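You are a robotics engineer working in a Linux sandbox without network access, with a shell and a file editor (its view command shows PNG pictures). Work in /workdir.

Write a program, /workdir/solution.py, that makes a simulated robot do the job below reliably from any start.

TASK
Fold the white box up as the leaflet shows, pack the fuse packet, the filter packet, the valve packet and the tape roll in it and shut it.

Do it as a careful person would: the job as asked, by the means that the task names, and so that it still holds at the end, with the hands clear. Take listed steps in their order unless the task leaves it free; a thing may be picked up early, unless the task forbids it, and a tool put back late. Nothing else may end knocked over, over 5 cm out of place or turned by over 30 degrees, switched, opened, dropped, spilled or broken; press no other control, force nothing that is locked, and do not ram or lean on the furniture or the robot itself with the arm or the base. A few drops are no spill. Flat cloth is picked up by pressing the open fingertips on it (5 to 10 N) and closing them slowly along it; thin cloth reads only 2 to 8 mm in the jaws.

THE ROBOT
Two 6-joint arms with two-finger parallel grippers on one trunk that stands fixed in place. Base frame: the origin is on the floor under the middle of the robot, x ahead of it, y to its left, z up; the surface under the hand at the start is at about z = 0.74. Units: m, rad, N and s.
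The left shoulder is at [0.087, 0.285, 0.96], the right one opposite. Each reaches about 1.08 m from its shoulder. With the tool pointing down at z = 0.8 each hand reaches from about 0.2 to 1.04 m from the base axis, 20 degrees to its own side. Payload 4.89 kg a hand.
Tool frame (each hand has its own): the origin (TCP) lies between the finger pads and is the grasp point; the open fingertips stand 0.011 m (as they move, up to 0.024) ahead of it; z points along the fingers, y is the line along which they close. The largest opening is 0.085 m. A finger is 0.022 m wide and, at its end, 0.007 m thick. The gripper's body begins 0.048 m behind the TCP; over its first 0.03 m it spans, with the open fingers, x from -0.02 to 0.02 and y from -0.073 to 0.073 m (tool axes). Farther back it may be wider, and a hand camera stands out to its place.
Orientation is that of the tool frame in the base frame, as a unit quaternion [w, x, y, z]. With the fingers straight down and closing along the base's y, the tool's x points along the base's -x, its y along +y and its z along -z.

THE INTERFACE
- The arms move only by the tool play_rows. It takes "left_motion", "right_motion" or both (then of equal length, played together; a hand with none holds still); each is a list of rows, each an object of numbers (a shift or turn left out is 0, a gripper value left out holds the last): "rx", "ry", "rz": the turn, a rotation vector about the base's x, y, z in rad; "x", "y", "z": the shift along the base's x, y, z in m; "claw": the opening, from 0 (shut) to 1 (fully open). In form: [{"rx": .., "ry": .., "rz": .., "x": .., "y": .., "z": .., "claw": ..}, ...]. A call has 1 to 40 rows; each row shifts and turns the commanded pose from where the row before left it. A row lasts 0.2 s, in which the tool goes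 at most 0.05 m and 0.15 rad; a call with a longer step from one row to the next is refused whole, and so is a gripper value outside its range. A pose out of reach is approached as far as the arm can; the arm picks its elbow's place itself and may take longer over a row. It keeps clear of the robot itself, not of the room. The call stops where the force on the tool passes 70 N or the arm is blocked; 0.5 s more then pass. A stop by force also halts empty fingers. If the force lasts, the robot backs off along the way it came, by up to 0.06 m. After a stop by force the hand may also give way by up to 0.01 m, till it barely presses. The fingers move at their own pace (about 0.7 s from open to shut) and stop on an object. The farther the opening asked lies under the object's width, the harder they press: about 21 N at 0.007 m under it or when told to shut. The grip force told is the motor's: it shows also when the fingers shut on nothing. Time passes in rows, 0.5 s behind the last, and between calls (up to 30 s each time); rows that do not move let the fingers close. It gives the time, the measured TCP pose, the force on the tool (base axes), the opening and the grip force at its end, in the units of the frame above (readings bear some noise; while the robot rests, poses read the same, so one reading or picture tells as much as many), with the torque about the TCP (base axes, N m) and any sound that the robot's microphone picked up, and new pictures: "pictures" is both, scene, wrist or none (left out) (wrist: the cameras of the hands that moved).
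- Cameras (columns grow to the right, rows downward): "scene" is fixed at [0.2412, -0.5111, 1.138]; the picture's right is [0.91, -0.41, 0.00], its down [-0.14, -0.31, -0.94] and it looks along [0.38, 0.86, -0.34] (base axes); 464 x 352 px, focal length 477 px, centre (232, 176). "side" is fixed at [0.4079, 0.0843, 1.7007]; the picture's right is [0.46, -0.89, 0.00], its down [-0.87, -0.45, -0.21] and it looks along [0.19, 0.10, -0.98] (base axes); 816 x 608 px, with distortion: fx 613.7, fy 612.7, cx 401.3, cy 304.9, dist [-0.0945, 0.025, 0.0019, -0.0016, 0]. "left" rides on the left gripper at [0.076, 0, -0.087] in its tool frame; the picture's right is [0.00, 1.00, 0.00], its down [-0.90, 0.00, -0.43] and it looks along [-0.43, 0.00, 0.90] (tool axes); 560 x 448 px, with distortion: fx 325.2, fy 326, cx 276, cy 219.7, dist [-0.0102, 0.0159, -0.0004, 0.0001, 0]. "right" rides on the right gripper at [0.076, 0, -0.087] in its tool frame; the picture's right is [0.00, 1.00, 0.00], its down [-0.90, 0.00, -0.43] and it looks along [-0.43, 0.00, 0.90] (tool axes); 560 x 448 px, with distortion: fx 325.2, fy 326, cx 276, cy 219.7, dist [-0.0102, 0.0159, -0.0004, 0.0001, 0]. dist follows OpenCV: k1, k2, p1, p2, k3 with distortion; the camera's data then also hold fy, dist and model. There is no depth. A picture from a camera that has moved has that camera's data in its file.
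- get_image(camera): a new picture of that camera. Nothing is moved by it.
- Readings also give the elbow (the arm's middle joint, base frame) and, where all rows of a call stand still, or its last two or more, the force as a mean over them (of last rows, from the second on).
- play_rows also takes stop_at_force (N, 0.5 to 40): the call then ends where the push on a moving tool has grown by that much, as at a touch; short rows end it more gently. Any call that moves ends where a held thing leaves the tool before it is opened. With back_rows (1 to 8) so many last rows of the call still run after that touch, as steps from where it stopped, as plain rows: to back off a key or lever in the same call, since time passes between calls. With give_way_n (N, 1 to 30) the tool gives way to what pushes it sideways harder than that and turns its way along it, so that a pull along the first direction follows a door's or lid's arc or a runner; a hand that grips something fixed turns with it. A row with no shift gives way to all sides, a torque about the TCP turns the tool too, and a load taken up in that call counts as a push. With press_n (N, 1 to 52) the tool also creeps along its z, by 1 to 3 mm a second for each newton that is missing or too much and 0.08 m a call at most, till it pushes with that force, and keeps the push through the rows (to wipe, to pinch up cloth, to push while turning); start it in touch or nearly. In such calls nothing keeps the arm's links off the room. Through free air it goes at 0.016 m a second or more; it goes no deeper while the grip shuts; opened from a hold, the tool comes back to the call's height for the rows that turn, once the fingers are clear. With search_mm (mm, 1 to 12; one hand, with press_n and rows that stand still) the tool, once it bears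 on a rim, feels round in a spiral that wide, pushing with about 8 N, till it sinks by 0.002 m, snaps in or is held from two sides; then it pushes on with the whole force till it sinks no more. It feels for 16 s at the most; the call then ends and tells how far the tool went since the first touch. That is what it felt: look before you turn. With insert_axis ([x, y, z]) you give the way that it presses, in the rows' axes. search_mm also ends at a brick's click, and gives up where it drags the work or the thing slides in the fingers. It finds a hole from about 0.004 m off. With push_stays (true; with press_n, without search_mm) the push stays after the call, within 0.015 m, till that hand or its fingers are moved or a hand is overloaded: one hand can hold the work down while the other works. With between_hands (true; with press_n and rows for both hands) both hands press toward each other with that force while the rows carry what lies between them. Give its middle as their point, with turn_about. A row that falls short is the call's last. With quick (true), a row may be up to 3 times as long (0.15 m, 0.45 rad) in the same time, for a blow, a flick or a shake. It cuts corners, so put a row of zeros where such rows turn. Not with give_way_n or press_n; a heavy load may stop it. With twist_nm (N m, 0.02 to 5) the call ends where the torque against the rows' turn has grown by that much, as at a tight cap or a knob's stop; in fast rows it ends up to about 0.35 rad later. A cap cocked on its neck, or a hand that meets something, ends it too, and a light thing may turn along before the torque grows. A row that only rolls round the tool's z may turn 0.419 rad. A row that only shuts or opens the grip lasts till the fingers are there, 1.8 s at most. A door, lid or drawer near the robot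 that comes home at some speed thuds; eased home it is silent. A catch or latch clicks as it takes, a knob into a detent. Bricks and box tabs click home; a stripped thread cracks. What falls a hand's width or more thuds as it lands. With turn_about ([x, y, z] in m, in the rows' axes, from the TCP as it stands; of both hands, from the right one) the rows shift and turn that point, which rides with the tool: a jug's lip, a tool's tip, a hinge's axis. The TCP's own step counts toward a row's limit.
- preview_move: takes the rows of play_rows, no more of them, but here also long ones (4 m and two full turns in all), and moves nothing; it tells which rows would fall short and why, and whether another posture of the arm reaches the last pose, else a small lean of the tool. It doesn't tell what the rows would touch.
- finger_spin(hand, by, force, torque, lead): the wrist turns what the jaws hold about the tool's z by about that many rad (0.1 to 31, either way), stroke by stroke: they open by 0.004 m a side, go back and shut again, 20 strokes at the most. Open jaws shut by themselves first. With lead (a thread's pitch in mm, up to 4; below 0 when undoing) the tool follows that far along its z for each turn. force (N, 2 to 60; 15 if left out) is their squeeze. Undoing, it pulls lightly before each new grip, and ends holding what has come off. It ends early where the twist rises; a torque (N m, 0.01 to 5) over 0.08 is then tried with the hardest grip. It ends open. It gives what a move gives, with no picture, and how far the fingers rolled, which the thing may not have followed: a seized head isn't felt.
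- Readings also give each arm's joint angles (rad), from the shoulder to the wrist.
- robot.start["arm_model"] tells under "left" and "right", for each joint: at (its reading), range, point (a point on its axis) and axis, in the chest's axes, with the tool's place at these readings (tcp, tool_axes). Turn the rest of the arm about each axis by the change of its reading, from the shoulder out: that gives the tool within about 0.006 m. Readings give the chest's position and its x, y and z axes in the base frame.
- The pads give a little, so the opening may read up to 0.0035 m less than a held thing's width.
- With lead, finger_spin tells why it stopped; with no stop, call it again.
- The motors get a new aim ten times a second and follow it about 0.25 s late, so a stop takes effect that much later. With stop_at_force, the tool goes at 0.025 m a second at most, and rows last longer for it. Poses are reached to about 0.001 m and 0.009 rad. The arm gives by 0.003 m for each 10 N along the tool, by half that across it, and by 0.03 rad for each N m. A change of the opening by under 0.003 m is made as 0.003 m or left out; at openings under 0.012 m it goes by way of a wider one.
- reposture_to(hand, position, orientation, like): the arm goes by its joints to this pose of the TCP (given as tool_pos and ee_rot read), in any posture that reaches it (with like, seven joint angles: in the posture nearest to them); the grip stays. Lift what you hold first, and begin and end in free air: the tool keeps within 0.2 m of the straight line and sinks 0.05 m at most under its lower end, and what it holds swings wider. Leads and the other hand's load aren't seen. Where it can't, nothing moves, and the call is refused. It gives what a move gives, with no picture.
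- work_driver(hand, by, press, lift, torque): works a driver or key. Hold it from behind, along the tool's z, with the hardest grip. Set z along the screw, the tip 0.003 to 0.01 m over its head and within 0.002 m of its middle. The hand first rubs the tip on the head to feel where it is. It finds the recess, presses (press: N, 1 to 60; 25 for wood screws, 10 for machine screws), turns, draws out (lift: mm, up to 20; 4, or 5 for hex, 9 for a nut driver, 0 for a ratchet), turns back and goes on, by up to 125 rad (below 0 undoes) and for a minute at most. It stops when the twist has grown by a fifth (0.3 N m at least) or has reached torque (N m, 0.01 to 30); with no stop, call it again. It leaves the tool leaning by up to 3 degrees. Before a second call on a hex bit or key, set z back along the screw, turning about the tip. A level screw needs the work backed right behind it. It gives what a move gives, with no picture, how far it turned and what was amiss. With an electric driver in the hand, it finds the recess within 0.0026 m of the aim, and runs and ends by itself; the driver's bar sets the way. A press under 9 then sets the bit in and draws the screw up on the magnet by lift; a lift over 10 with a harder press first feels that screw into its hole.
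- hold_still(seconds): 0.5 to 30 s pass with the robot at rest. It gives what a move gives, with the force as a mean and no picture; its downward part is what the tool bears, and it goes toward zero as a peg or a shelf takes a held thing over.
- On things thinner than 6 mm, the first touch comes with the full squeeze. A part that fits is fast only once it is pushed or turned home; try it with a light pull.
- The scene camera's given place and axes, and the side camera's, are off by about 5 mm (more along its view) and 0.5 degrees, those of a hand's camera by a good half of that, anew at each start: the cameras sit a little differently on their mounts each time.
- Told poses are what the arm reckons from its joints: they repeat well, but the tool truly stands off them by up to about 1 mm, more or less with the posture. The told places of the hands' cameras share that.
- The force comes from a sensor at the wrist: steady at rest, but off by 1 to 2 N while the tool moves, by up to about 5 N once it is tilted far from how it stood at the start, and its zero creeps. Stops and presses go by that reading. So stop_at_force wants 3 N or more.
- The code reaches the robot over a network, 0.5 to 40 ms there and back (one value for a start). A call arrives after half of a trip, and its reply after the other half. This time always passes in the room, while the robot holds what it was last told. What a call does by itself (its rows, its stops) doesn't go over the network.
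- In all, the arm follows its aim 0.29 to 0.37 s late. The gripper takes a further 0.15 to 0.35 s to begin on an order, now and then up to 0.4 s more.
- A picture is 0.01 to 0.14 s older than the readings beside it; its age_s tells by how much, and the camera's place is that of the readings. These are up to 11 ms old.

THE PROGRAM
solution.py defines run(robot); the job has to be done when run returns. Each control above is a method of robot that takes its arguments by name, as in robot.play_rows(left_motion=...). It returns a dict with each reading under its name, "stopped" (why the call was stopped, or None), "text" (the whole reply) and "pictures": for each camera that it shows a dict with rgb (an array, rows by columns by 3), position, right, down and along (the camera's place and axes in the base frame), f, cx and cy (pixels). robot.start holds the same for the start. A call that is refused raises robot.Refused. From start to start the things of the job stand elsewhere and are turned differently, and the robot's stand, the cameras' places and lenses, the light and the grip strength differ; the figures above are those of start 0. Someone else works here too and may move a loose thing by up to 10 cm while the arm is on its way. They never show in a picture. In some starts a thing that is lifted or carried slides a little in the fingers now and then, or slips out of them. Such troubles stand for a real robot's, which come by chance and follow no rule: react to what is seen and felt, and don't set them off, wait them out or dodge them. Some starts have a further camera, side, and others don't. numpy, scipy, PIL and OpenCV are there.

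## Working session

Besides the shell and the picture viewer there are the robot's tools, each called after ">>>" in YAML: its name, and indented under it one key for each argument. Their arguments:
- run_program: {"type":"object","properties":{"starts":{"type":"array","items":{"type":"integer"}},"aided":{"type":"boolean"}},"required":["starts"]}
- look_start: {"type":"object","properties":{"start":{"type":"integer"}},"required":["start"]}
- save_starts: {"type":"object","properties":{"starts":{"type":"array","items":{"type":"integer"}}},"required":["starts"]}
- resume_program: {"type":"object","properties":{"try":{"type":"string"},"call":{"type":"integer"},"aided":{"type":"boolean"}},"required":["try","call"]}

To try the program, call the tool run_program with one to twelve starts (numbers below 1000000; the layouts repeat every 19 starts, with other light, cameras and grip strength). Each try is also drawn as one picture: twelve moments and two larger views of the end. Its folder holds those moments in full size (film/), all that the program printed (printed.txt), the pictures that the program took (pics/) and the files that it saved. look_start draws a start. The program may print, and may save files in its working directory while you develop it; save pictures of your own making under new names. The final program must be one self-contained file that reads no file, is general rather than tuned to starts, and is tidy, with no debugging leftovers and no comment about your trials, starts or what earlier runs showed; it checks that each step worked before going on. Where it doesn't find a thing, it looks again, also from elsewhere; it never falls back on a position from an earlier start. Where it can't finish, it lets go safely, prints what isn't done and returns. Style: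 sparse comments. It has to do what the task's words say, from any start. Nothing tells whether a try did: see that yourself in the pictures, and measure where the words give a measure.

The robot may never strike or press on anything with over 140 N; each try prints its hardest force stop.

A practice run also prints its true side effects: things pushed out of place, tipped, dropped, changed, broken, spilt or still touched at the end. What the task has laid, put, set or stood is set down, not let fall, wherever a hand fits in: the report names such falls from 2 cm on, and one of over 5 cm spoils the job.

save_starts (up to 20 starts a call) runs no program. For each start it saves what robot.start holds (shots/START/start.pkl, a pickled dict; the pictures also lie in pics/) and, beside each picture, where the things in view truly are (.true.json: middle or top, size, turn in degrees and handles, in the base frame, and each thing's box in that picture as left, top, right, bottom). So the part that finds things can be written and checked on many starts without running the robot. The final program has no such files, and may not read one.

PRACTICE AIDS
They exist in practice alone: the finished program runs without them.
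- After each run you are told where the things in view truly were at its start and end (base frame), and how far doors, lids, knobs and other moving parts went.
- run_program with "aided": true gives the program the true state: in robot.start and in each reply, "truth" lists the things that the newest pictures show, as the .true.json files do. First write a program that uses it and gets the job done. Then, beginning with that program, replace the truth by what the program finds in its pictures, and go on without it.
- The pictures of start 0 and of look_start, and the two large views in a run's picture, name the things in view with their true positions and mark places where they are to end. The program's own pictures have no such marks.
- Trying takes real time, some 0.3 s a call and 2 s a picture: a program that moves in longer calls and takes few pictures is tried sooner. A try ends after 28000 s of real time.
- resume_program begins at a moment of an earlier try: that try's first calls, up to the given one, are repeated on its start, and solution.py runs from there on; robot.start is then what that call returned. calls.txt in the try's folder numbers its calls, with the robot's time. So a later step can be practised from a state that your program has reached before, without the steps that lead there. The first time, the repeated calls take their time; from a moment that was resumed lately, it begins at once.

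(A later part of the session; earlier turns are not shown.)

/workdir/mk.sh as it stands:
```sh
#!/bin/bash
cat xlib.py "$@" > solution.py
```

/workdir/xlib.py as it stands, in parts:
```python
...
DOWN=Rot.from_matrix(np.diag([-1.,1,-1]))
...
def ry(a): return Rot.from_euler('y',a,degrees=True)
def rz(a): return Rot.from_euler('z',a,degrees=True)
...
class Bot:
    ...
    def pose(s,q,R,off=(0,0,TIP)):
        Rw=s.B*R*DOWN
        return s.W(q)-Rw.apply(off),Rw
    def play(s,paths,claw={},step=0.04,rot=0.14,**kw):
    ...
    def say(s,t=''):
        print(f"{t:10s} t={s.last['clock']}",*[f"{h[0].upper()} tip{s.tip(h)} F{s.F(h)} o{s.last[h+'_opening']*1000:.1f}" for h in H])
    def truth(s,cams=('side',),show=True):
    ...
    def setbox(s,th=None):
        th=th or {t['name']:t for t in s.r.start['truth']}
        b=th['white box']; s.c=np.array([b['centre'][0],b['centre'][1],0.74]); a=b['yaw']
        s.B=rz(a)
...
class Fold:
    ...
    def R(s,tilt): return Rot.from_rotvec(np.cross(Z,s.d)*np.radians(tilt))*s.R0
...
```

```bash
cd /workdir && python3 - <<'EOF'
import cv2,numpy as np
ims=[cv2.imread(f'shots/{s}/pics/000_{h}.png') for s,h in [(0,'left'),(6,'left'),(14,'left'),(9,'right'),(15,'right'),(10,'left')]]
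cv2.imwrite('v/m.jpg',np.vstack([np.hstack(ims[:3]),np.hstack(ims[3:])]),[1,92])
EOF
```

```text
(no output)
```

View /workdir/v/m.jpg

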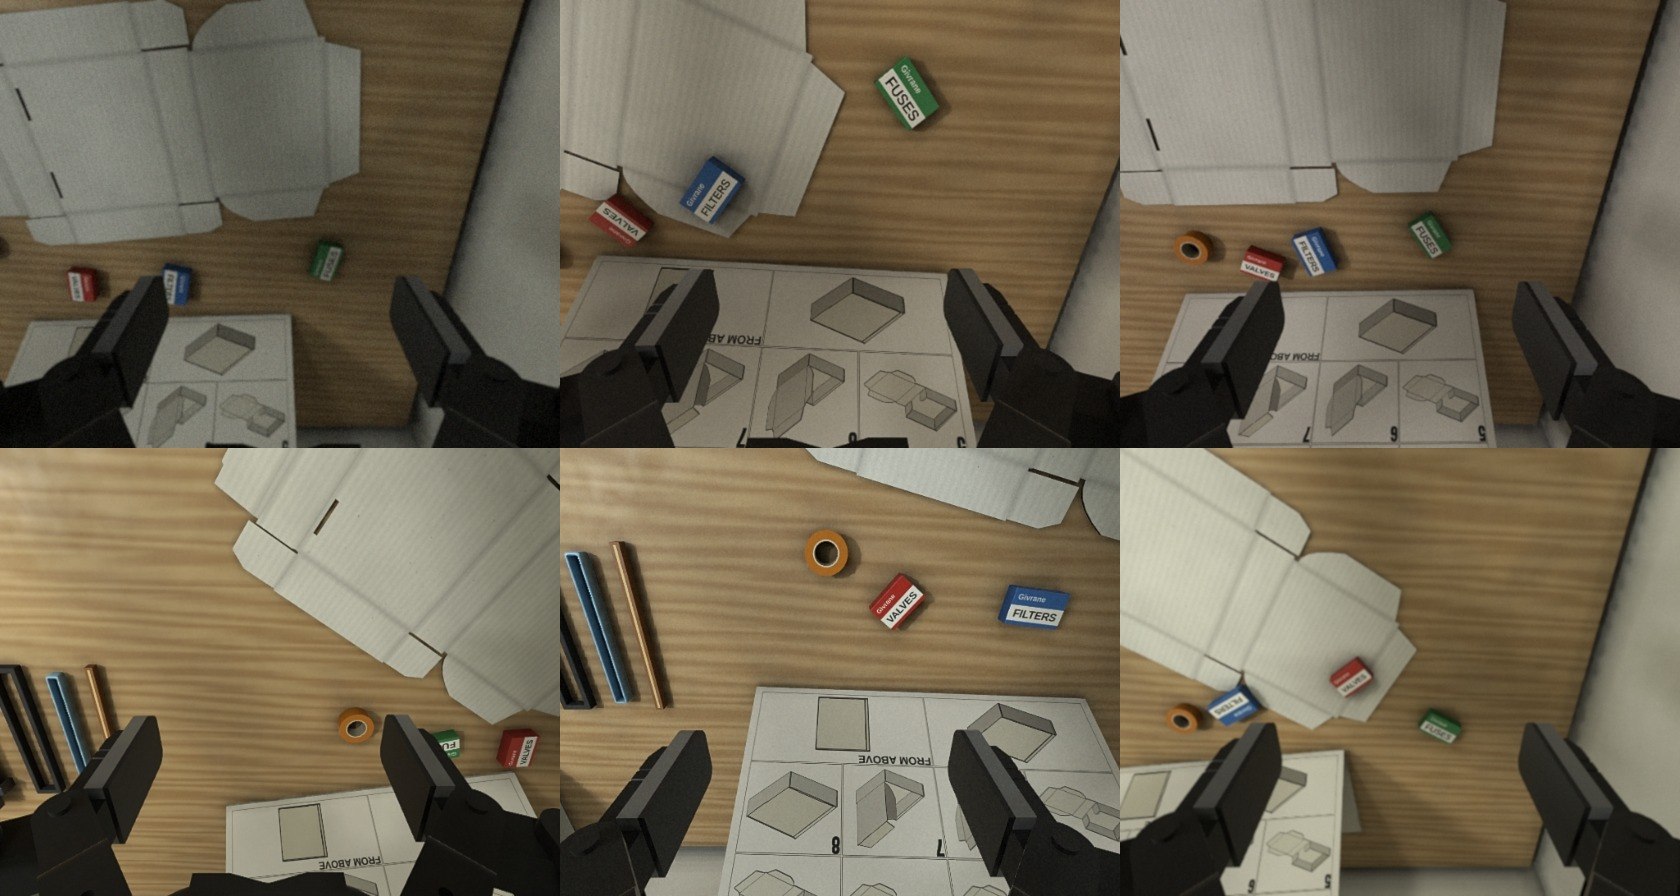

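```bash
cd /workdir && cat > e16.py <<'EOF'
def run(robot):
    b=Bot(robot)
    b.play({'right':[(np.array([0.45,-0.62,1.1]),DOWN)]})
    def pv(h,p,R):
        rows=[]
        p0=b.p[h].copy()
        for q in (np.array([p[0],p[1],0.9]),np.array(p)):
            d=q-p0; p0=q; r=(R*b.R[h].inv()).as_rotvec() if not rows else np.zeros(3)
            rows.append(dict(zip(['x','y','z','rx','ry','rz'],[float(v) for v in [*d,*r]])))
        return robot.preview_move(**{h+'_motion':rows})
    r=pv('left',(0.4,-0.4,0.77),DOWN); print(r)
    r=pv('left',(0.5,0.0,0.77),DOWN); print(r['text'])
    seen={}
    for h,ys in (('left',np.arange(-0.05,-0.46,-0.05)),):
        for x in (0.25,0.3,0.36,0.42,0.48,0.54,0.6,0.7):
            line=''
            for y in ys:
                t=pv(h,(x,y,0.77),DOWN)['text']; import re
                k=re.sub(r'[-\d.]+','#',t)[:160]; seen.setdefault(k,chr(97+len(seen))); line+=seen[k]
            print(h,x,line)
    b.play({'left':[(np.array([0.5,0.38,1.1]),DOWN)],'right':[(np.array([0.5,-0.3,1.05]),DOWN)]})
    for x in (0.18,0.22,0.26,0.3,0.36,0.42):
        line=''
        for y in np.arange(0.1,-0.66,-0.07):
            t=pv('right',(x,y,0.77),DOWN)['text']
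            k=re.sub(r'[-\d.]+','#',t)[:160]; seen.setdefault(k,chr(97+len(seen))); line+=seen[k]
        print('right',x,line)
    for k,v in seen.items(): print(v,k)
EOF
./mk.sh e16.py
```

```text
(no output)
```

>>> run_program:
  starts: [0]
  aided: true

```text
start 0: the program ran to its end; ended at 8 s after 142 calls; force stops 0; side effects: none; picture: runs/043_start0/film.png
truly, at the start (base frame, m): white box middle [0.522, 0.152, 0.741], turned 6.0 degrees; fuse packet middle [0.692, 0.445, 0.748], turned 167.0 degrees; white box inside top [0.522, 0.154, 0.743], turned 6.0 degrees; filter packet middle [0.735, 0.221, 0.749], turned -12.0 degrees; valve packet middle [0.734, 0.082, 0.749], turned -7.0 degrees; tape roll middle [0.668, -0.051, 0.748], turned -104.0 degrees; white box inner wall middle [0.538, -0.007, 0.741], turned to 0.0 degrees (shut 90.0, open 0.0); white box wall top middle [0.535, 0.02, 0.741], turned to -0.0 degrees (shut 90.0, open 0.0); white box lid middle [0.502, 0.357, 0.741], turned to 0.0 degrees (shut 90.0, open 0.0); white box front wall middle [0.532, 0.047, 0.741], turned to -0.0 degrees (shut 90.0, open 0.0); white box lid flap middle [0.493, 0.453, 0.741], turned to 0.0 degrees (shut 90.0, open 0.0); white box right lid wing middle [0.607, 0.371, 0.741], turned to 0.0 degrees (shut 90.0, open 0.0); white box back wall middle [0.512, 0.257, 0.741], turned to -0.0 degrees (shut 90.0, open 0.0); white box left lid wing middle [0.397, 0.35, 0.741], turned to 0.0 degrees (shut 90.0, open 0.0); white box right front ear middle [0.647, 0.056, 0.741], turned to -0.0 degrees (shut 90.0, open 0.0); white box left front ear middle [0.417, 0.034, 0.741], turned to -0.0 degrees (shut 90.0, open 0.0)
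truly, at the end (base frame, m): white box middle [0.522, 0.152, 0.741], turned 6.0 degrees; fuse packet middle [0.692, 0.445, 0.748], turned 167.0 degrees; white box inside top [0.522, 0.154, 0.743], turned 6.0 degrees; filter packet middle [0.735, 0.221, 0.749], turned -12.0 degrees; valve packet middle [0.734, 0.082, 0.749], turned -7.0 degrees; tape roll middle [0.668, -0.051, 0.748], turned -104.0 degrees; white box lid middle [0.502, 0.357, 0.741], turned to 0.0 degrees (shut 90.0, open 0.0); white box lid flap middle [0.493, 0.453, 0.741], turned to 0.0 degrees (shut 90.0, open 0.0); oblong gasket middle [0.708, -0.315, 0.746], turned 0.0 degrees; drip tray middle [0.708, -0.255, 0.747], turned 0.0 degrees; dark lid middle [0.708, -0.403, 0.752], turned 0.0 degrees; white box right lid wing middle [0.607, 0.371, 0.741], turned to 0.0 degrees (shut 90.0, open 0.0); white box left lid wing middle [0.397, 0.35, 0.741], turned to 0.0 degrees (shut 90.0, open 0.0); heater bar middle [0.708, -0.21, 0.746], turned 0.0 degrees; white box back wall middle [0.512, 0.257, 0.741], turned to -0.0 degrees (shut 90.0, open 0.0); white box right back ear middle [0.627, 0.268, 0.741], turned to 0.0 degrees (shut 90.0, open 0.0)
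truly, parts that move: white box inner wall turns from 90 (shut) to 0 (open) degrees: 0 at the start, 0 to 0 on the way, 0 at the end; white box wall top turns from 90 (shut) to 0 (open) degrees: -0 at the start, -0 to -0 on the way, -0 at the end; white box lid turns from 90 (shut) to 0 (open) degrees: 0 at the start, 0 to 0 on the way, 0 at the end; white box front wall turns from 90 (shut) to 0 (open) degrees: -0 at the start, -0 to -0 on the way, -0 at the end; white box lid flap turns from 90 (shut) to 0 (open) degrees: 0 at the start, 0 to 0 on the way, 0 at the end; white box right lid wing turns from 90 (shut) to 0 (open) degrees: 0 at the start, 0 to 0 on the way, 0 at the end; white box back wall turns from 90 (shut) to 0 (open) degrees: -0 at the start, -0 to -0 on the way, -0 at the end; white box left lid wing turns from 90 (shut) to 0 (open) degrees: 0 at the start, 0 to 0 on the way, 0 at the end
'centre': [0.397, 0.246, 0.741], 'handles': [[0.404, 0.267, 0.741]], 'moves': 'turns', 'axis': [1.0, 0.1, 0.0], 'pivot': [0.399, 0.219, 0.741], 'now': 0.0, 'shut_open': [90.0, 0.0]}, {'name': 'white box right side', 'centre': [0.637, 0.163, 0.741], 'moves': 'turns', 'axis': [0.1, -1.0, 0.0], 'pivot': [0.613, 0.161, 0.741], 'now': 0.0, 'shut_open': [90.0, 0.0]}, {'name': 'white box left side', 'centre': [0.407, 0.141, 0.741], 'moves': 'turns', 'axis': [-0.1, 1.0, 0.0], 'pivot': [0.431, 0.143, 0.741], 'now': 0.0, 'shut_open': [90.0, 0.0]}], 'pictures': {}}
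every row is in reach
left 0.25 aaaabbccb
left 0.3 aaaaddbbb
left 0.36 aaaaaaaae
left 0.42 aaaaaaaaf
left 0.48 aaaaaaaef
left 0.54 aaaaaaaff
left 0.6 aaaaaafff
left 0.7 aaaaeffff
right 0.18 aaaaghijjik
right 0.22 aaaaakhiihk
right 0.26 aaaaagkhkkg
right 0.3 aaaaaagkkga
right 0.36 aaaaaaaaaaa
right 0.42 aaaaaaaaaaa
a every row is in reach
b left hand would fall short: row #, # (row #: the arm would meet the other arm; short by # m and # rad; no clear posture reaches the last pose from here; it does
c left hand would fall short: row #, # (row #: the arm would meet the other arm; short by # m and # rad; no clear posture reaches the last pose from here)
d left hand would fall short: row #, # (row #: the arm would meet the other arm; short by # m and # rad; another posture of the arm reaches the last pose)
e left hand would fall short: row #, # (row #: joint # at its end (# is at the shoulder); short by # m and # rad; another posture of the arm reaches the last pose
f left hand would fall short: row #, # (row #: joint # at its end (# is at the shoulder); short by # m and # rad; no clear posture reaches the last pose from here
g right hand would fall short: row # (row #: the arm would meet the robot's body; short by # m and # rad; no clear posture reaches the last pose from here; it doe
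h right hand would fall short: row #, # (row #: the arm would meet the robot's body; short by # m and # rad; another posture of the arm reaches the last pose)
i right hand would fall short: row #, # (row #: the arm would meet the robot's body; short by # m and # rad; no clear posture reaches the last pose from here; it 
j right hand would fall short: row #, # (row #: the arm would meet the robot's body; short by # m and # rad; no clear posture reaches the last pose from here)
k right hand would fall short: row # (row #: the arm would meet the robot's body; short by # m and # rad; another posture of the arm reaches the last pose)
```

```bash
cd /workdir
cat > e17.py <<'EOF'
def run(robot):
    b=Bot(robot); P=lambda *a:np.array(a,float)
    b.play({h:[(P(*b.p[h][:2],1.08),DOWN)] for h in H})
    b.play({'left':[(P(.46,.30,1.08),DOWN)],'right':[(P(.46,-.08,1.08),DOWN)]},pictures='wrist')
    b.play({'left':[(P(.36,.25,1.08),ry(22)*DOWN)],'right':[(P(.36,-.15,1.08),ry(22)*DOWN)]},pictures='wrist')
    b.setbox(); c0=b.c.copy(); a0=b.B.as_euler('xyz',degrees=True)[2]
    Q={'left':(0,200),'right':(0,-50)}
    b.play({h:[b.pose((*Q[h],200),rz(-a0))] for h in H},claw={h:0 for h in H})
    b.play({h:[b.pose((*Q[h],8),rz(-a0))] for h in H})
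    for z in (3,2,1,0,-1):
        b.play({h:[b.pose((*Q[h],z),rz(-a0))] for h in H},step=0.002); b.say(str(z))
    c1=P(max(.39,c0[0]-.05),.02,.74); path={h:[] for h in H}
    for t in np.linspace(0,1,9)[1:]:
        b.c=c0+(c1-c0)*t; b.B=rz(a0*(1-t))
        for h in H: path[h].append(b.pose((*Q[h],-1),rz(-a0)))
    b.play(path,step=0.01); b.say('dragged'); b.truth()
    b.play({h:[b.pose((*Q[h],20),rz(-a0))] for h in H})
    for yl,yr,z in ((0,0,200),(-90,90,200),(90,-90,230)):
        b.play({'left':[b.pose((0,230,z),rz(yl))],'right':[b.pose((0,-100,z),rz(yr))]},claw={h:1 for h in H},pictures='wrist')
    b.truth()
EOF
./mk.sh e17.py
```

```text
(no output)
```

>>> run_program:
  starts: [9,15,17]
  aided: true

```text
start 9: the program ran to its end; ended at 30 s after 17 calls; force stops 0; side effects: none; picture: runs/044_start9/film.png
truly, at the start (base frame, m): white box middle [0.398, 0.204, 0.741], turned -34.0 degrees; fuse packet middle [0.681, 0.279, 0.748], turned -76.0 degrees; white box inside top [0.399, 0.205, 0.743], turned -34.0 degrees; filter packet middle [0.669, 0.49, 0.749], turned 125.0 degrees; valve packet middle [0.683, 0.389, 0.749], turned -176.0 degrees; tape roll middle [0.644, 0.166, 0.748], turned 123.0 degrees; white box right front ear middle [0.434, 0.05, 0.741], turned to -0.0 degrees (shut 90.0, open 0.0); white box right side middle [0.494, 0.139, 0.741], turned to 0.0 degrees (shut 90.0, open 0.0); white box front wall middle [0.339, 0.116, 0.741], turned to -0.0 degrees (shut 90.0, open 0.0); white box wall top middle [0.324, 0.093, 0.741], turned to -0.0 degrees (shut 90.0, open 0.0); white box inner wall middle [0.309, 0.071, 0.741], turned to 0.0 degrees (shut 90.0, open 0.0); white box right back ear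 middle [0.552, 0.227, 0.741], turned to 0.0 degrees (shut 90.0, open 0.0); white box left lid wing middle [0.427, 0.436, 0.741], turned to 0.0 degrees (shut 90.0, open 0.0); white box left back ear middle [0.36, 0.355, 0.741], turned to 0.0 degrees (shut 90.0, open 0.0); white box back wall middle [0.457, 0.292, 0.741], turned to -0.0 degrees (shut 90.0, open 0.0); white box lid middle [0.513, 0.375, 0.741], turned to 0.0 degrees (shut 90.0, open 0.0)
truly, at the end (base frame, m): white box middle [0.374, 0.074, 0.742], turned -14.0 degrees; fuse packet middle [0.681, 0.279, 0.748], turned -76.0 degrees; white box inside top [0.374, 0.076, 0.743], turned -14.0 degrees; filter packet middle [0.669, 0.49, 0.749], turned 125.0 degrees; valve packet middle [0.683, 0.389, 0.749], turned -176.0 degrees; tape roll middle [0.644, 0.166, 0.748], turned 123.0 degrees; white box lid middle [0.423, 0.275, 0.741], turned to 0.0 degrees (shut 90.0, open 0.0); white box inner wall middle [0.336, -0.081, 0.742], turned to 0.1 degrees (shut 90.0, open 0.0); white box wall top middle [0.342, -0.055, 0.742], turned to 0.2 degrees (shut 90.0, open 0.0); white box front wall middle [0.349, -0.028, 0.741], turned to -0.0 degrees (shut 90.0, open 0.0); white box back wall middle [0.399, 0.177, 0.742], turned to -0.0 degrees (shut 90.0, open 0.0); white box right front ear middle [0.461, -0.057, 0.742], turned to 0.1 degrees (shut 90.0, open 0.0); white box left lid wing middle [0.321, 0.303, 0.742], turned to 0.5 degrees (shut 90.0, open 0.0); white box left back ear middle [0.287, 0.204, 0.742], turned to 0.0 degrees (shut 90.0, open 0.0); white box lid flap middle [0.446, 0.368, 0.742], turned to 0.6 degrees (shut 90.0, open 0.0); white box right lid wing middle [0.526, 0.253, 0.742],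 turned to 0.6 degrees (shut 90.0, open 0.0)
truly, parts that move: white box right front ear turns from 90 (shut) to 0 (open) degrees: -0 at the start, -0 to 0.1 on the way, 0.1 at the end; white box right side turns from 90 (shut) to 0 (open) degrees: 0 at the start, 0 to 0.2 on the way, 0.2 at the end; white box front wall turns from 90 (shut) to 0 (open) degrees: -0 at the start, -0 to -0 on the way, -0 at the end; white box wall top turns from 90 (shut) to 0 (open) degrees: -0 at the start, -0 to 0.2 on the way, 0.2 at the end; white box inner wall turns from 90 (shut) to 0 (open) degrees: 0 at the start, 0 to 0.1 on the way, 0.1 at the end; white box right back ear turns from 90 (shut) to 0 (open) degrees: 0 at the start, 0 to 0 on the way, 0 at the end; white box left lid wing turns from 90 (shut) to 0 (open) degrees: 0 at the start, 0 to 0.5 on the way, 0.5 at the end; white box left back ear turns from 90 (shut) to 0 (open) degrees: 0 at the start, 0 to 0 on the way, 0 at the end
3          t=10.3 L tip[ -0.5 200.    2.9] F[-1.2 -0.2  0.7] o0.0 R tip[  0.2 -50.5   2.6] F[-0.5 -0.2  0.4] o0.0
2          t=11.2 L tip[ -0.5 200.    2.8] F[-1.3 -0.4  3.4] o0.0 R tip[  0.2 -50.5   2.5] F[-0.  -0.1  2.7] o0.0
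1          t=12.0 L tip[ -0.5 200.    2.7] F[-1.7 -0.8  6.2] o0.0 R tip[  0.2 -50.5   2.4] F[-0.1 -0.9  5.4] o0.0
0          t=12.9 L tip[ -0.5 200.    2.6] F[-2.6 -1.3  8.7] o0.0 R tip[  0.2 -50.5   2.4] F[-0.  -0.9  5.2] o0.0
-1         t=13.7 L tip[ -0.5 200.    2.6] F[-3.2 -1.3 11.2] o0.0 R tip[  0.2 -50.5   2.4] F[-0.4 -1.6  7.1] o0.0
dragged    t=19.3 L tip[  1.5 201.5   2.7] F[ 1.7  5.7 10.8] o0.0 R tip[ -0.  -48.3   2.4] F[-2.   4.1  9.2] o0.0
   box (array([-16.,  55.,   2.]), -14.0, 0) {'left lid wing': 0.5, 'right lid wing': 0.6}
   box (array([-16.,  54.,   2.]), -14.0, 0) {'left lid wing': 0.5, 'lid flap': 0.6, 'right lid wing': 0.6}

start 15: the program ran to its end; ended at 30 s after 17 calls; force stops 0; side effects: none; picture: runs/044_start15/film.png
truly, at the start (base frame, m): white box middle [0.334, 0.198, 0.741], turned -15.0 degrees; fuse packet middle [0.626, 0.466, 0.748], turned 73.0 degrees; white box inside top [0.335, 0.2, 0.743], turned -15.0 degrees; filter packet middle [0.577, 0.285, 0.749], turned 83.0 degrees; valve packet middle [0.57, 0.132, 0.749], turned 140.0 degrees; tape roll middle [0.519, 0.056, 0.748], turned -116.0 degrees; white box lid flap middle [0.412, 0.49, 0.741], turned to 0.0 degrees (shut 90.0, open 0.0); white box lid middle [0.387, 0.397, 0.741], turned to 0.0 degrees (shut 90.0, open 0.0); white box left lid wing middle [0.286, 0.427, 0.741], turned to 0.0 degrees (shut 90.0, open 0.0); white box right lid wing middle [0.49, 0.373, 0.741], turned to 0.0 degrees (shut 90.0, open 0.0); white box right front ear middle [0.418, 0.065, 0.741], turned to -0.0 degrees (shut 90.0, open 0.0); box leaflet middle [0.784, 0.171, 0.873], turned -93.0 degrees; white box right side middle [0.446, 0.168,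 0.741], turned to 0.0 degrees (shut 90.0, open 0.0); white box back wall middle [0.361, 0.3, 0.741], turned to -0.0 degrees (shut 90.0, open 0.0); heater bar middle [0.608, -0.16, 0.746], turned 0.0 degrees; white box right back ear middle [0.473, 0.27, 0.741], turned to 0.0 degrees (shut 90.0, open 0.0)
truly, at the end (base frame, m): white box middle [0.374, 0.075, 0.742], turned -6.0 degrees; fuse packet middle [0.626, 0.466, 0.748], turned 73.0 degrees; white box inside top [0.374, 0.077, 0.743], turned -6.0 degrees; filter packet middle [0.577, 0.285, 0.749], turned 83.0 degrees; valve packet middle [0.57, 0.132, 0.749], turned 140.0 degrees; tape roll middle [0.532, 0.05, 0.748], turned -118.0 degrees; white box inner wall middle [0.358, -0.084, 0.742], turned to 0.1 degrees (shut 90.0, open 0.0); white box lid middle [0.394, 0.28, 0.741], turned to 0.0 degrees (shut 90.0, open 0.0); white box wall top middle [0.36, -0.057, 0.742], turned to 0.2 degrees (shut 90.0, open 0.0); white box front wall middle [0.363, -0.03, 0.741], turned to -0.0 degrees (shut 90.0, open 0.0); white box back wall middle [0.384, 0.18, 0.742], turned to -0.0 degrees (shut 90.0, open 0.0); white box right front ear middle [0.478, -0.043, 0.742], turned to 0.1 degrees (shut 90.0, open 0.0); white box right lid wing middle [0.499, 0.273, 0.742], turned to 0.5 degrees (shut 90.0, open 0.0); white box left lid wing middle [0.29, 0.294, 0.742], turned to 0.4 degrees (shut 90.0, open 0.0); white box lid flap middle [0.404, 0.376, 0.742], turned to 0.5 degrees (shut 90.0, open 0.0); white box right back ear middle [0.499, 0.168, 0.742], turned to 0.0 degrees (shut 90.0, open 0.0)
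truly, parts that move: white box lid flap turns from 90 (shut) to 0 (open) degrees: 0 at the start, 0 to 0.5 on the way, 0.5 at the end; white box lid turns from 90 (shut) to 0 (open) degrees: 0 at the start, 0 to 0.1 on the way, 0 at the end; white box left lid wing turns from 90 (shut) to 0 (open) degrees: 0 at the start, 0 to 0.4 on the way, 0.4 at the end; white box right lid wing turns from 90 (shut) to 0 (open) degrees: 0 at the start, 0 to 0.5 on the way, 0.5 at the end; white box right front ear turns from 90 (shut) to 0 (open) degrees: -0 at the start, -0 to 0.1 on the way, 0.1 at the end; white box right side turns from 90 (shut) to 0 (open) degrees: 0 at the start, 0 to 0 on the way, 0 at the end; white box back wall turns from 90 (shut) to 0 (open) degrees: -0 at the start, -0.1 to -0 on the way, -0 at the end; white box right back ear turns from 90 (shut) to 0 (open) degrees: 0 at the start, 0 to 0 on the way, 0 at the end
3          t=10.3 L tip[  0.2 199.9   2.8] F[0.1 0.2 0. ] o0.0 R tip[  0.1 -49.9   3. ] F[-0.2  0.3  0.8] o0.0
2          t=11.2 L tip[  0.3 199.9   2.6] F[0.3 0.3 2.7] o0.0 R tip[  0.1 -49.9   2.9] F[-0.4 -0.1  2.6] o0.0
1          t=12.0 L tip[  0.3 199.9   2.5] F[-0.4  0.2  6.3] o0.0 R tip[  0.1 -49.9   2.8] F[-0.4 -0.4  5.2] o0.0
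0          t=12.9 L tip[  0.3 199.9   2.5] F[-0.2  0.1  6. ] o0.0 R tip[  0.1 -49.9   2.8] F[-0.6 -1.3  7.5] o0.0
-1         t=13.8 L tip[  0.3 199.9   2.4] F[-0.9 -0.   9. ] o0.0 R tip[  0.1 -49.9   2.8] F[-0.8 -2.1 10. ] o0.0
dragged    t=19.3 L tip[  1.7 201.4   2.5] F[ 0.8  6.1 11. ] o0.0 R tip[  0.2 -47.9   2.6] F[-2.7  3.9 11. ] o0.0
   box (array([-16.,  56.,   2.]), -6.0, 0) {'right lid wing': 0.5}
   box (array([-16.,  55.,   2.]), -6.0, 0) {'right lid wing': 0.5, 'lid flap': 0.5}

start 17: the program ran to its end; ended at 27 s after 17 calls; force stops 0; side effects: none; picture: runs/044_start17/film.png
truly, at the start (base frame, m): white box middle [0.41, 0.055, 0.741], turned -17.0 degrees; fuse packet middle [0.651, 0.225, 0.748], turned 108.0 degrees; white box inside top [0.411, 0.057, 0.743], turned -17.0 degrees; filter packet middle [0.616, 0.136, 0.749], turned -94.0 degrees; valve packet middle [0.609, 0.409, 0.749], turned 175.0 degrees; tape roll middle [0.63, 0.005, 0.748], turned 67.0 degrees; heater bar middle [0.658, -0.21, 0.746], turned 0.0 degrees; drip tray middle [0.658, -0.255, 0.747], turned 0.0 degrees; oblong gasket middle [0.658, -0.315, 0.746], turned 0.0 degrees; white box right front ear middle [0.489, -0.082, 0.741], turned to -0.0 degrees (shut 90.0, open 0.0); white box right side middle [0.521, 0.021, 0.741], turned to 0.0 degrees (shut 90.0, open 0.0); dark lid middle [0.658, -0.402, 0.752], turned 0.0 degrees; white box lid flap middle [0.5, 0.344, 0.741], turned to 0.0 degrees (shut 90.0, open 0.0); white box wall top middle [0.371, -0.072, 0.741], turned to -0.0 degrees (shut 90.0, open 0.0); white box front wall middle [0.379, -0.046, 0.741], turned to -0.0 degrees (shut 90.0, open 0.0); white box inner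 wall middle [0.363, -0.098, 0.741], turned to 0.0 degrees (shut 90.0, open 0.0)
truly, at the end (base frame, m): white box middle [0.396, 0.032, 0.742], turned -8.0 degrees; fuse packet middle [0.651, 0.225, 0.748], turned 108.0 degrees; white box inside top [0.396, 0.034, 0.743], turned -8.0 degrees; filter packet middle [0.616, 0.136, 0.749], turned -94.0 degrees; valve packet middle [0.609, 0.409, 0.749], turned 175.0 degrees; tape roll middle [0.63, 0.005, 0.748], turned 67.0 degrees; white box front wall middle [0.38, -0.073, 0.742], turned to 0.1 degrees (shut 90.0, open 0.0); white box wall top middle [0.376, -0.1, 0.742], turned to -0.0 degrees (shut 90.0, open 0.0); white box lid middle [0.426, 0.236, 0.741], turned to 0.0 degrees (shut 90.0, open 0.0); white box inner wall middle [0.372, -0.126, 0.742], turned to -0.0 degrees (shut 90.0, open 0.0); white box left lid wing middle [0.322, 0.254, 0.742], turned to 0.3 degrees (shut 90.0, open 0.0); white box lid flap middle [0.44, 0.331, 0.742], turned to 0.2 degrees (shut 90.0, open 0.0); white box right front ear middle [0.494, -0.091, 0.742], turned to 0.0 degrees (shut 90.0, open 0.0); white box back wall middle [0.411, 0.137, 0.742], turned to -0.0 degrees (shut 90.0, open 0.0); white box left front ear middle [0.266, -0.058, 0.742], turned to 0.0 degrees (shut 90.0, open 0.0); white box left back ear middle [0.297, 0.153, 0.742], turned to 0.0 degrees (shut 90.0, open 0.0)
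truly, parts that move: white box right front ear turns from 90 (shut) to 0 (open) degrees: -0 at the start, -0 to -0 on the way, 0 at the end; white box right side turns from 90 (shut) to 0 (open) degrees: 0 at the start, 0 to 0 on the way, 0 at the end; white box lid flap turns from 90 (shut) to 0 (open) degrees: 0 at the start, 0 to 0.2 on the way, 0.2 at the end; white box wall top turns from 90 (shut) to 0 (open) degrees: -0 at the start, -0 to -0 on the way, -0 at the end; white box front wall turns from 90 (shut) to 0 (open) degrees: -0 at the start, -0 to 0.1 on the way, 0.1 at the end; white box inner wall turns from 90 (shut) to 0 (open) degrees: 0 at the start, 0 to 0 on the way, -0 at the end; white box right lid wing turns from 90 (shut) to 0 (open) degrees: 0 at the start, 0 to 0 on the way, 0 at the end; white box lid turns from 90 (shut) to 0 (open) degrees: 0 at the start, 0 to 0 on the way, 0 at the end
3          t=9.3 L tip[  0.5 199.8   3.1] F[-1.2 -0.8  1.3] o0.0 R tip[ -0.2 -50.3   3.3] F[-0.4 -0.3  0.5] o0.0
2          t=10.2 L tip[  0.5 199.8   3. ] F[-1.1 -0.4  2.7] o0.0 R tip[ -0.1 -50.2   3.2] F[-0.1  0.1  2.8] o0.0
1          t=11.1 L tip[  0.5 199.8   3. ] F[-1.7 -0.4  5.6] o0.0 R tip[ -0.1 -50.2   3.1] F[-0.  -0.9  6. ] o0.0
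0          t=11.9 L tip[  0.4 199.8   2.9] F[-2.3 -0.7  7.8] o0.0 R tip[ -0.1 -50.2   3.1] F[-1.  -1.2  8.5] o0.0
-1         t=12.8 L tip[  0.4 199.8   2.8] F[-2.6 -0.7 10.6] o0.0 R tip[ -0.1 -50.2   3. ] F[-0.9 -1.7 11.1] o0.0
dragged    t=16.5 L tip[  2.9 200.6   2.9] F[3.5 1.5 8.2] o0.0 R tip[  1.  -48.3   2.8] F[-0.5  4.3  8.7] o0.0
   box (array([ 6., 12.,  1.]), -8.0, 0) {}
   box (array([ 6., 12.,  2.]), -8.0, 0) {}
```

```bash
cd /workdir
ls runs/044_start15/pics | grep png | tr '\n' ' '; python3 - <<'EOF'
import cv2,numpy as np,glob
f=sorted(x for x in glob.glob('runs/044_start15/pics/*.png') if ('left' in x or 'right' in x) and '/000_' not in x)
ims=[cv2.resize(cv2.imread(x),(392,314),interpolation=cv2.INTER_AREA) for x in f]
cv2.imwrite('v/m.jpg',np.vstack([np.hstack(ims[0::2]),np.hstack(ims[1::2])]),[1,92])
EOF
```

```text
000_left.png 000_right.png 000_scene.png 000_side.png 002_left.png 002_right.png 003_left.png 003_right.png 015_side.png 017_left.png 017_right.png 018_left.png 018_right.png 020_left.png 020_right.png 022_side.png 
```

View /workdir/v/m.jpg

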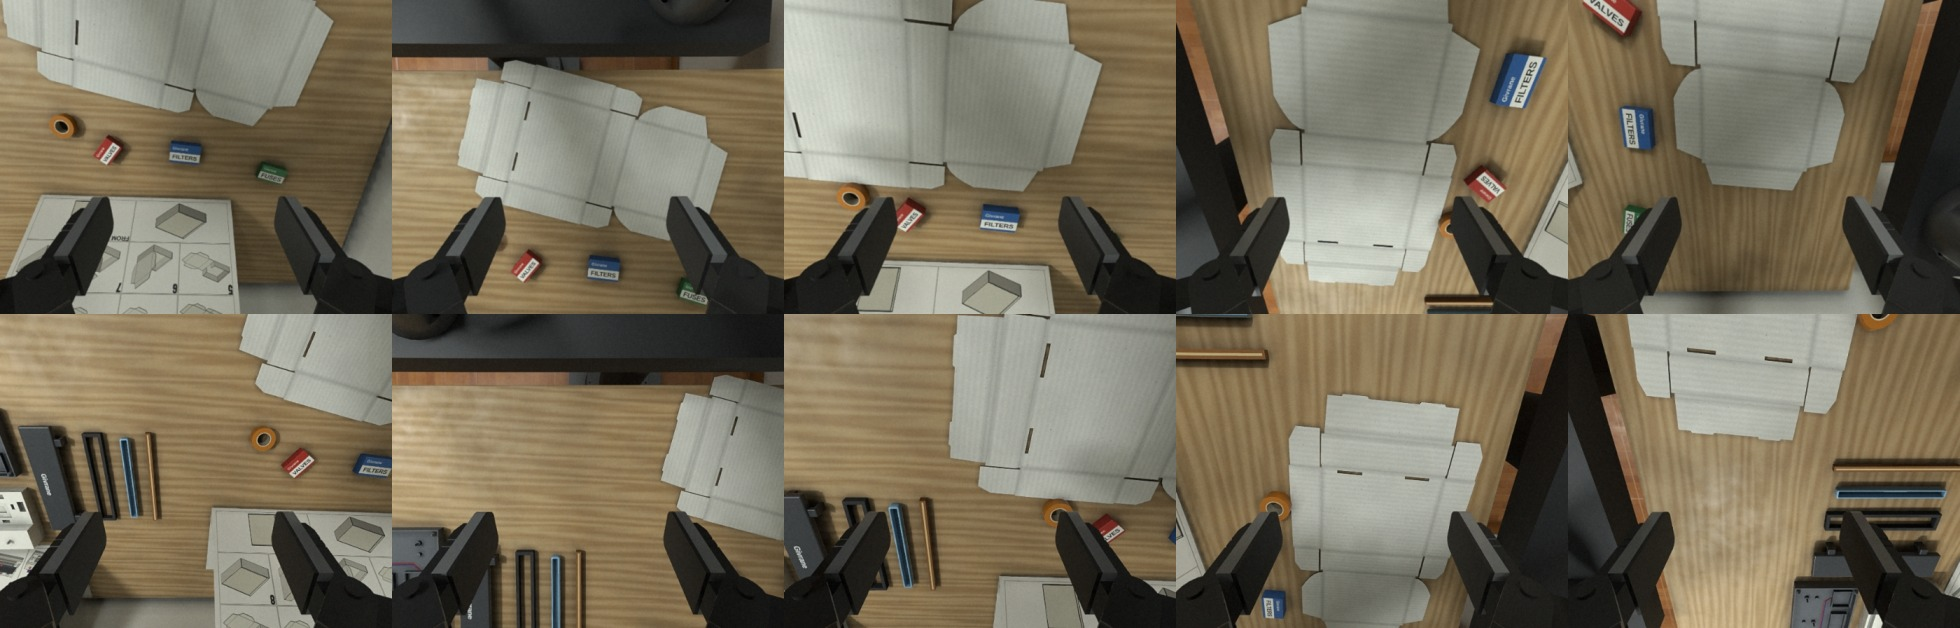

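```bash
cd /workdir && ls runs/0{1,2,3}*/pics/*_{left,right}.png | grep -v /000_ | tr '\n' ' '; python3 - <<'EOF'
import cv2,numpy as np,glob
f=[x for x in sorted(glob.glob('runs/0[23]*/pics/*_left.png')+glob.glob('runs/0[23]*/pics/*_right.png')) if '/000_' not in x]
f=[x for x in f if x[5:8] in('020','025','027','036')][:3]
rows=[]
for x in f:
    im=cv2.imread(x); l=np.log(cv2.GaussianBlur(im.astype(np.float32),(0,0),0.8)+4)
    ch=l[...,2]-l[...,0]
    rows.append(np.vstack([im,cv2.cvtColor(np.clip(255-(ch+0.1)*280,0,255).astype(np.uint8),8)]))
cv2.imwrite('v/m.jpg',np.hstack(rows),[1,92]); print(f)
EOF
```

```text
runs/014_start0/pics/145_left.png runs/015_start0/pics/146_left.png runs/016_start0/pics/188_right.png runs/017_start0/pics/190_right.png runs/018_start0/pics/196_right.png runs/021_start0/pics/193_right.png runs/022_start0/pics/194_right.png runs/022_start0/pics/205_right.png runs/023_start0/pics/206_right.png runs/024_start0/pics/259_right.png runs/025_start0/pics/254_right.png runs/026_start0/pics/255_right.png runs/026_start0/pics/340_left.png runs/027_start0/pics/256_right.png runs/027_start0/pics/329_left.png runs/028_start0/pics/330_left.png runs/033_start0/pics/446_left.png runs/036_start0/pics/407_left.png ['runs/025_start0/pics/254_right.png', 'runs/027_start0/pics/256_right.png', 'runs/027_start0/pics/329_left.png']ls: cannot access 'runs/03*/pics/*_right.png': No such file or directory
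```

View /workdir/v/m.jpg

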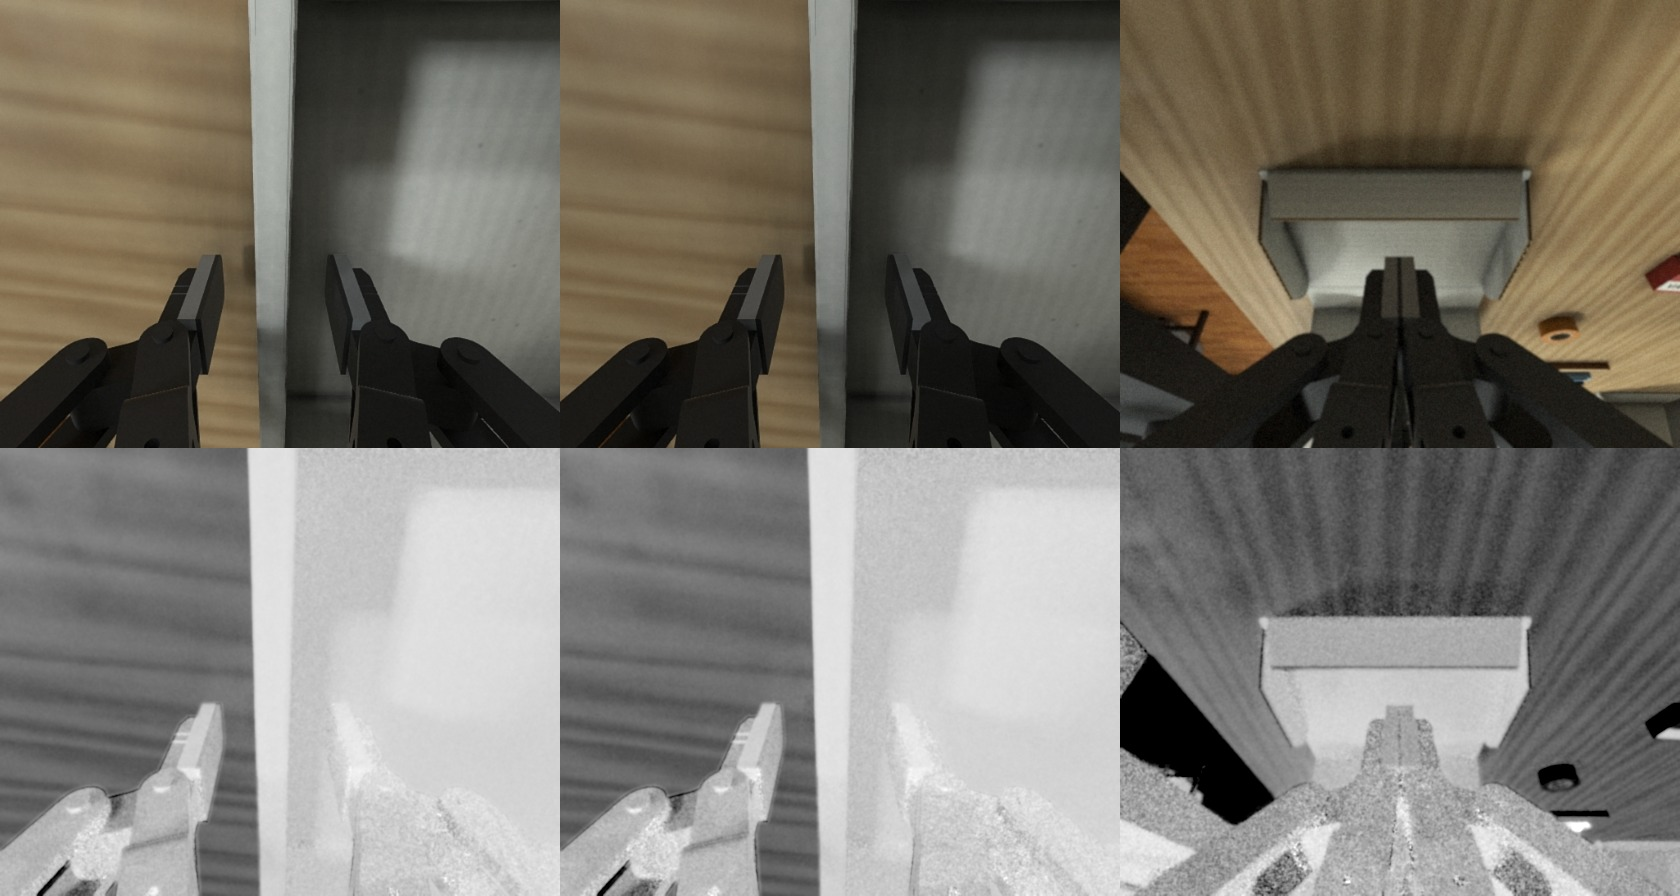

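```bash
cd /workdir && cat runs/020_start0/solution.py | sed -n '/^def run/,$p'
```

```text
def run(robot):
    b=Bot(robot); b.setbox(b.truth(show=False)); b.B=rz(5.5)
    S={'left':Fold((91.5,0),(1,0),48.5,0),'right':Fold((-91.5,0),(-1,0),48.5,0)}
    for h,o,su,dw in (('right','left',-1,(5,10,25)),('left','right',1,(30,))):
        F=S[h]
        b.play({o:[b.pose(*hold_pose((-su*15,0),(-su,0),25,0,70))],h:[b.pose(F.face(70,35,25)[0]+F.d*10+Z*50,F.R(25))]})
        hold(b,o,(-su*15,0),(-su,0),25,0,F=(0,0,25))
        for d in dw: over2(b,h,F,165,th0=70,names=('side',),dwell=d)
        clear(b,z=75)
    show(b,'side','ear')
    b.play({'left':[b.pose(*hold_pose((0,50),(0,1),30,0,80))],'right':[b.pose(*earpose(-1,-1,85,-35,up=70))]})
    hold(b,'left',(0,50),(0,1),30,0,F=(0,0,25))
    ear2(b,'right',-1,-1,85,top=150,s=8,names=('side','front ear'))
    clear(b,['right'],z=90)
    ear2(b,'right',1,-1,85,top=150,s=8,names=('side','front ear'))
    clear(b,['right'],z=90)
```

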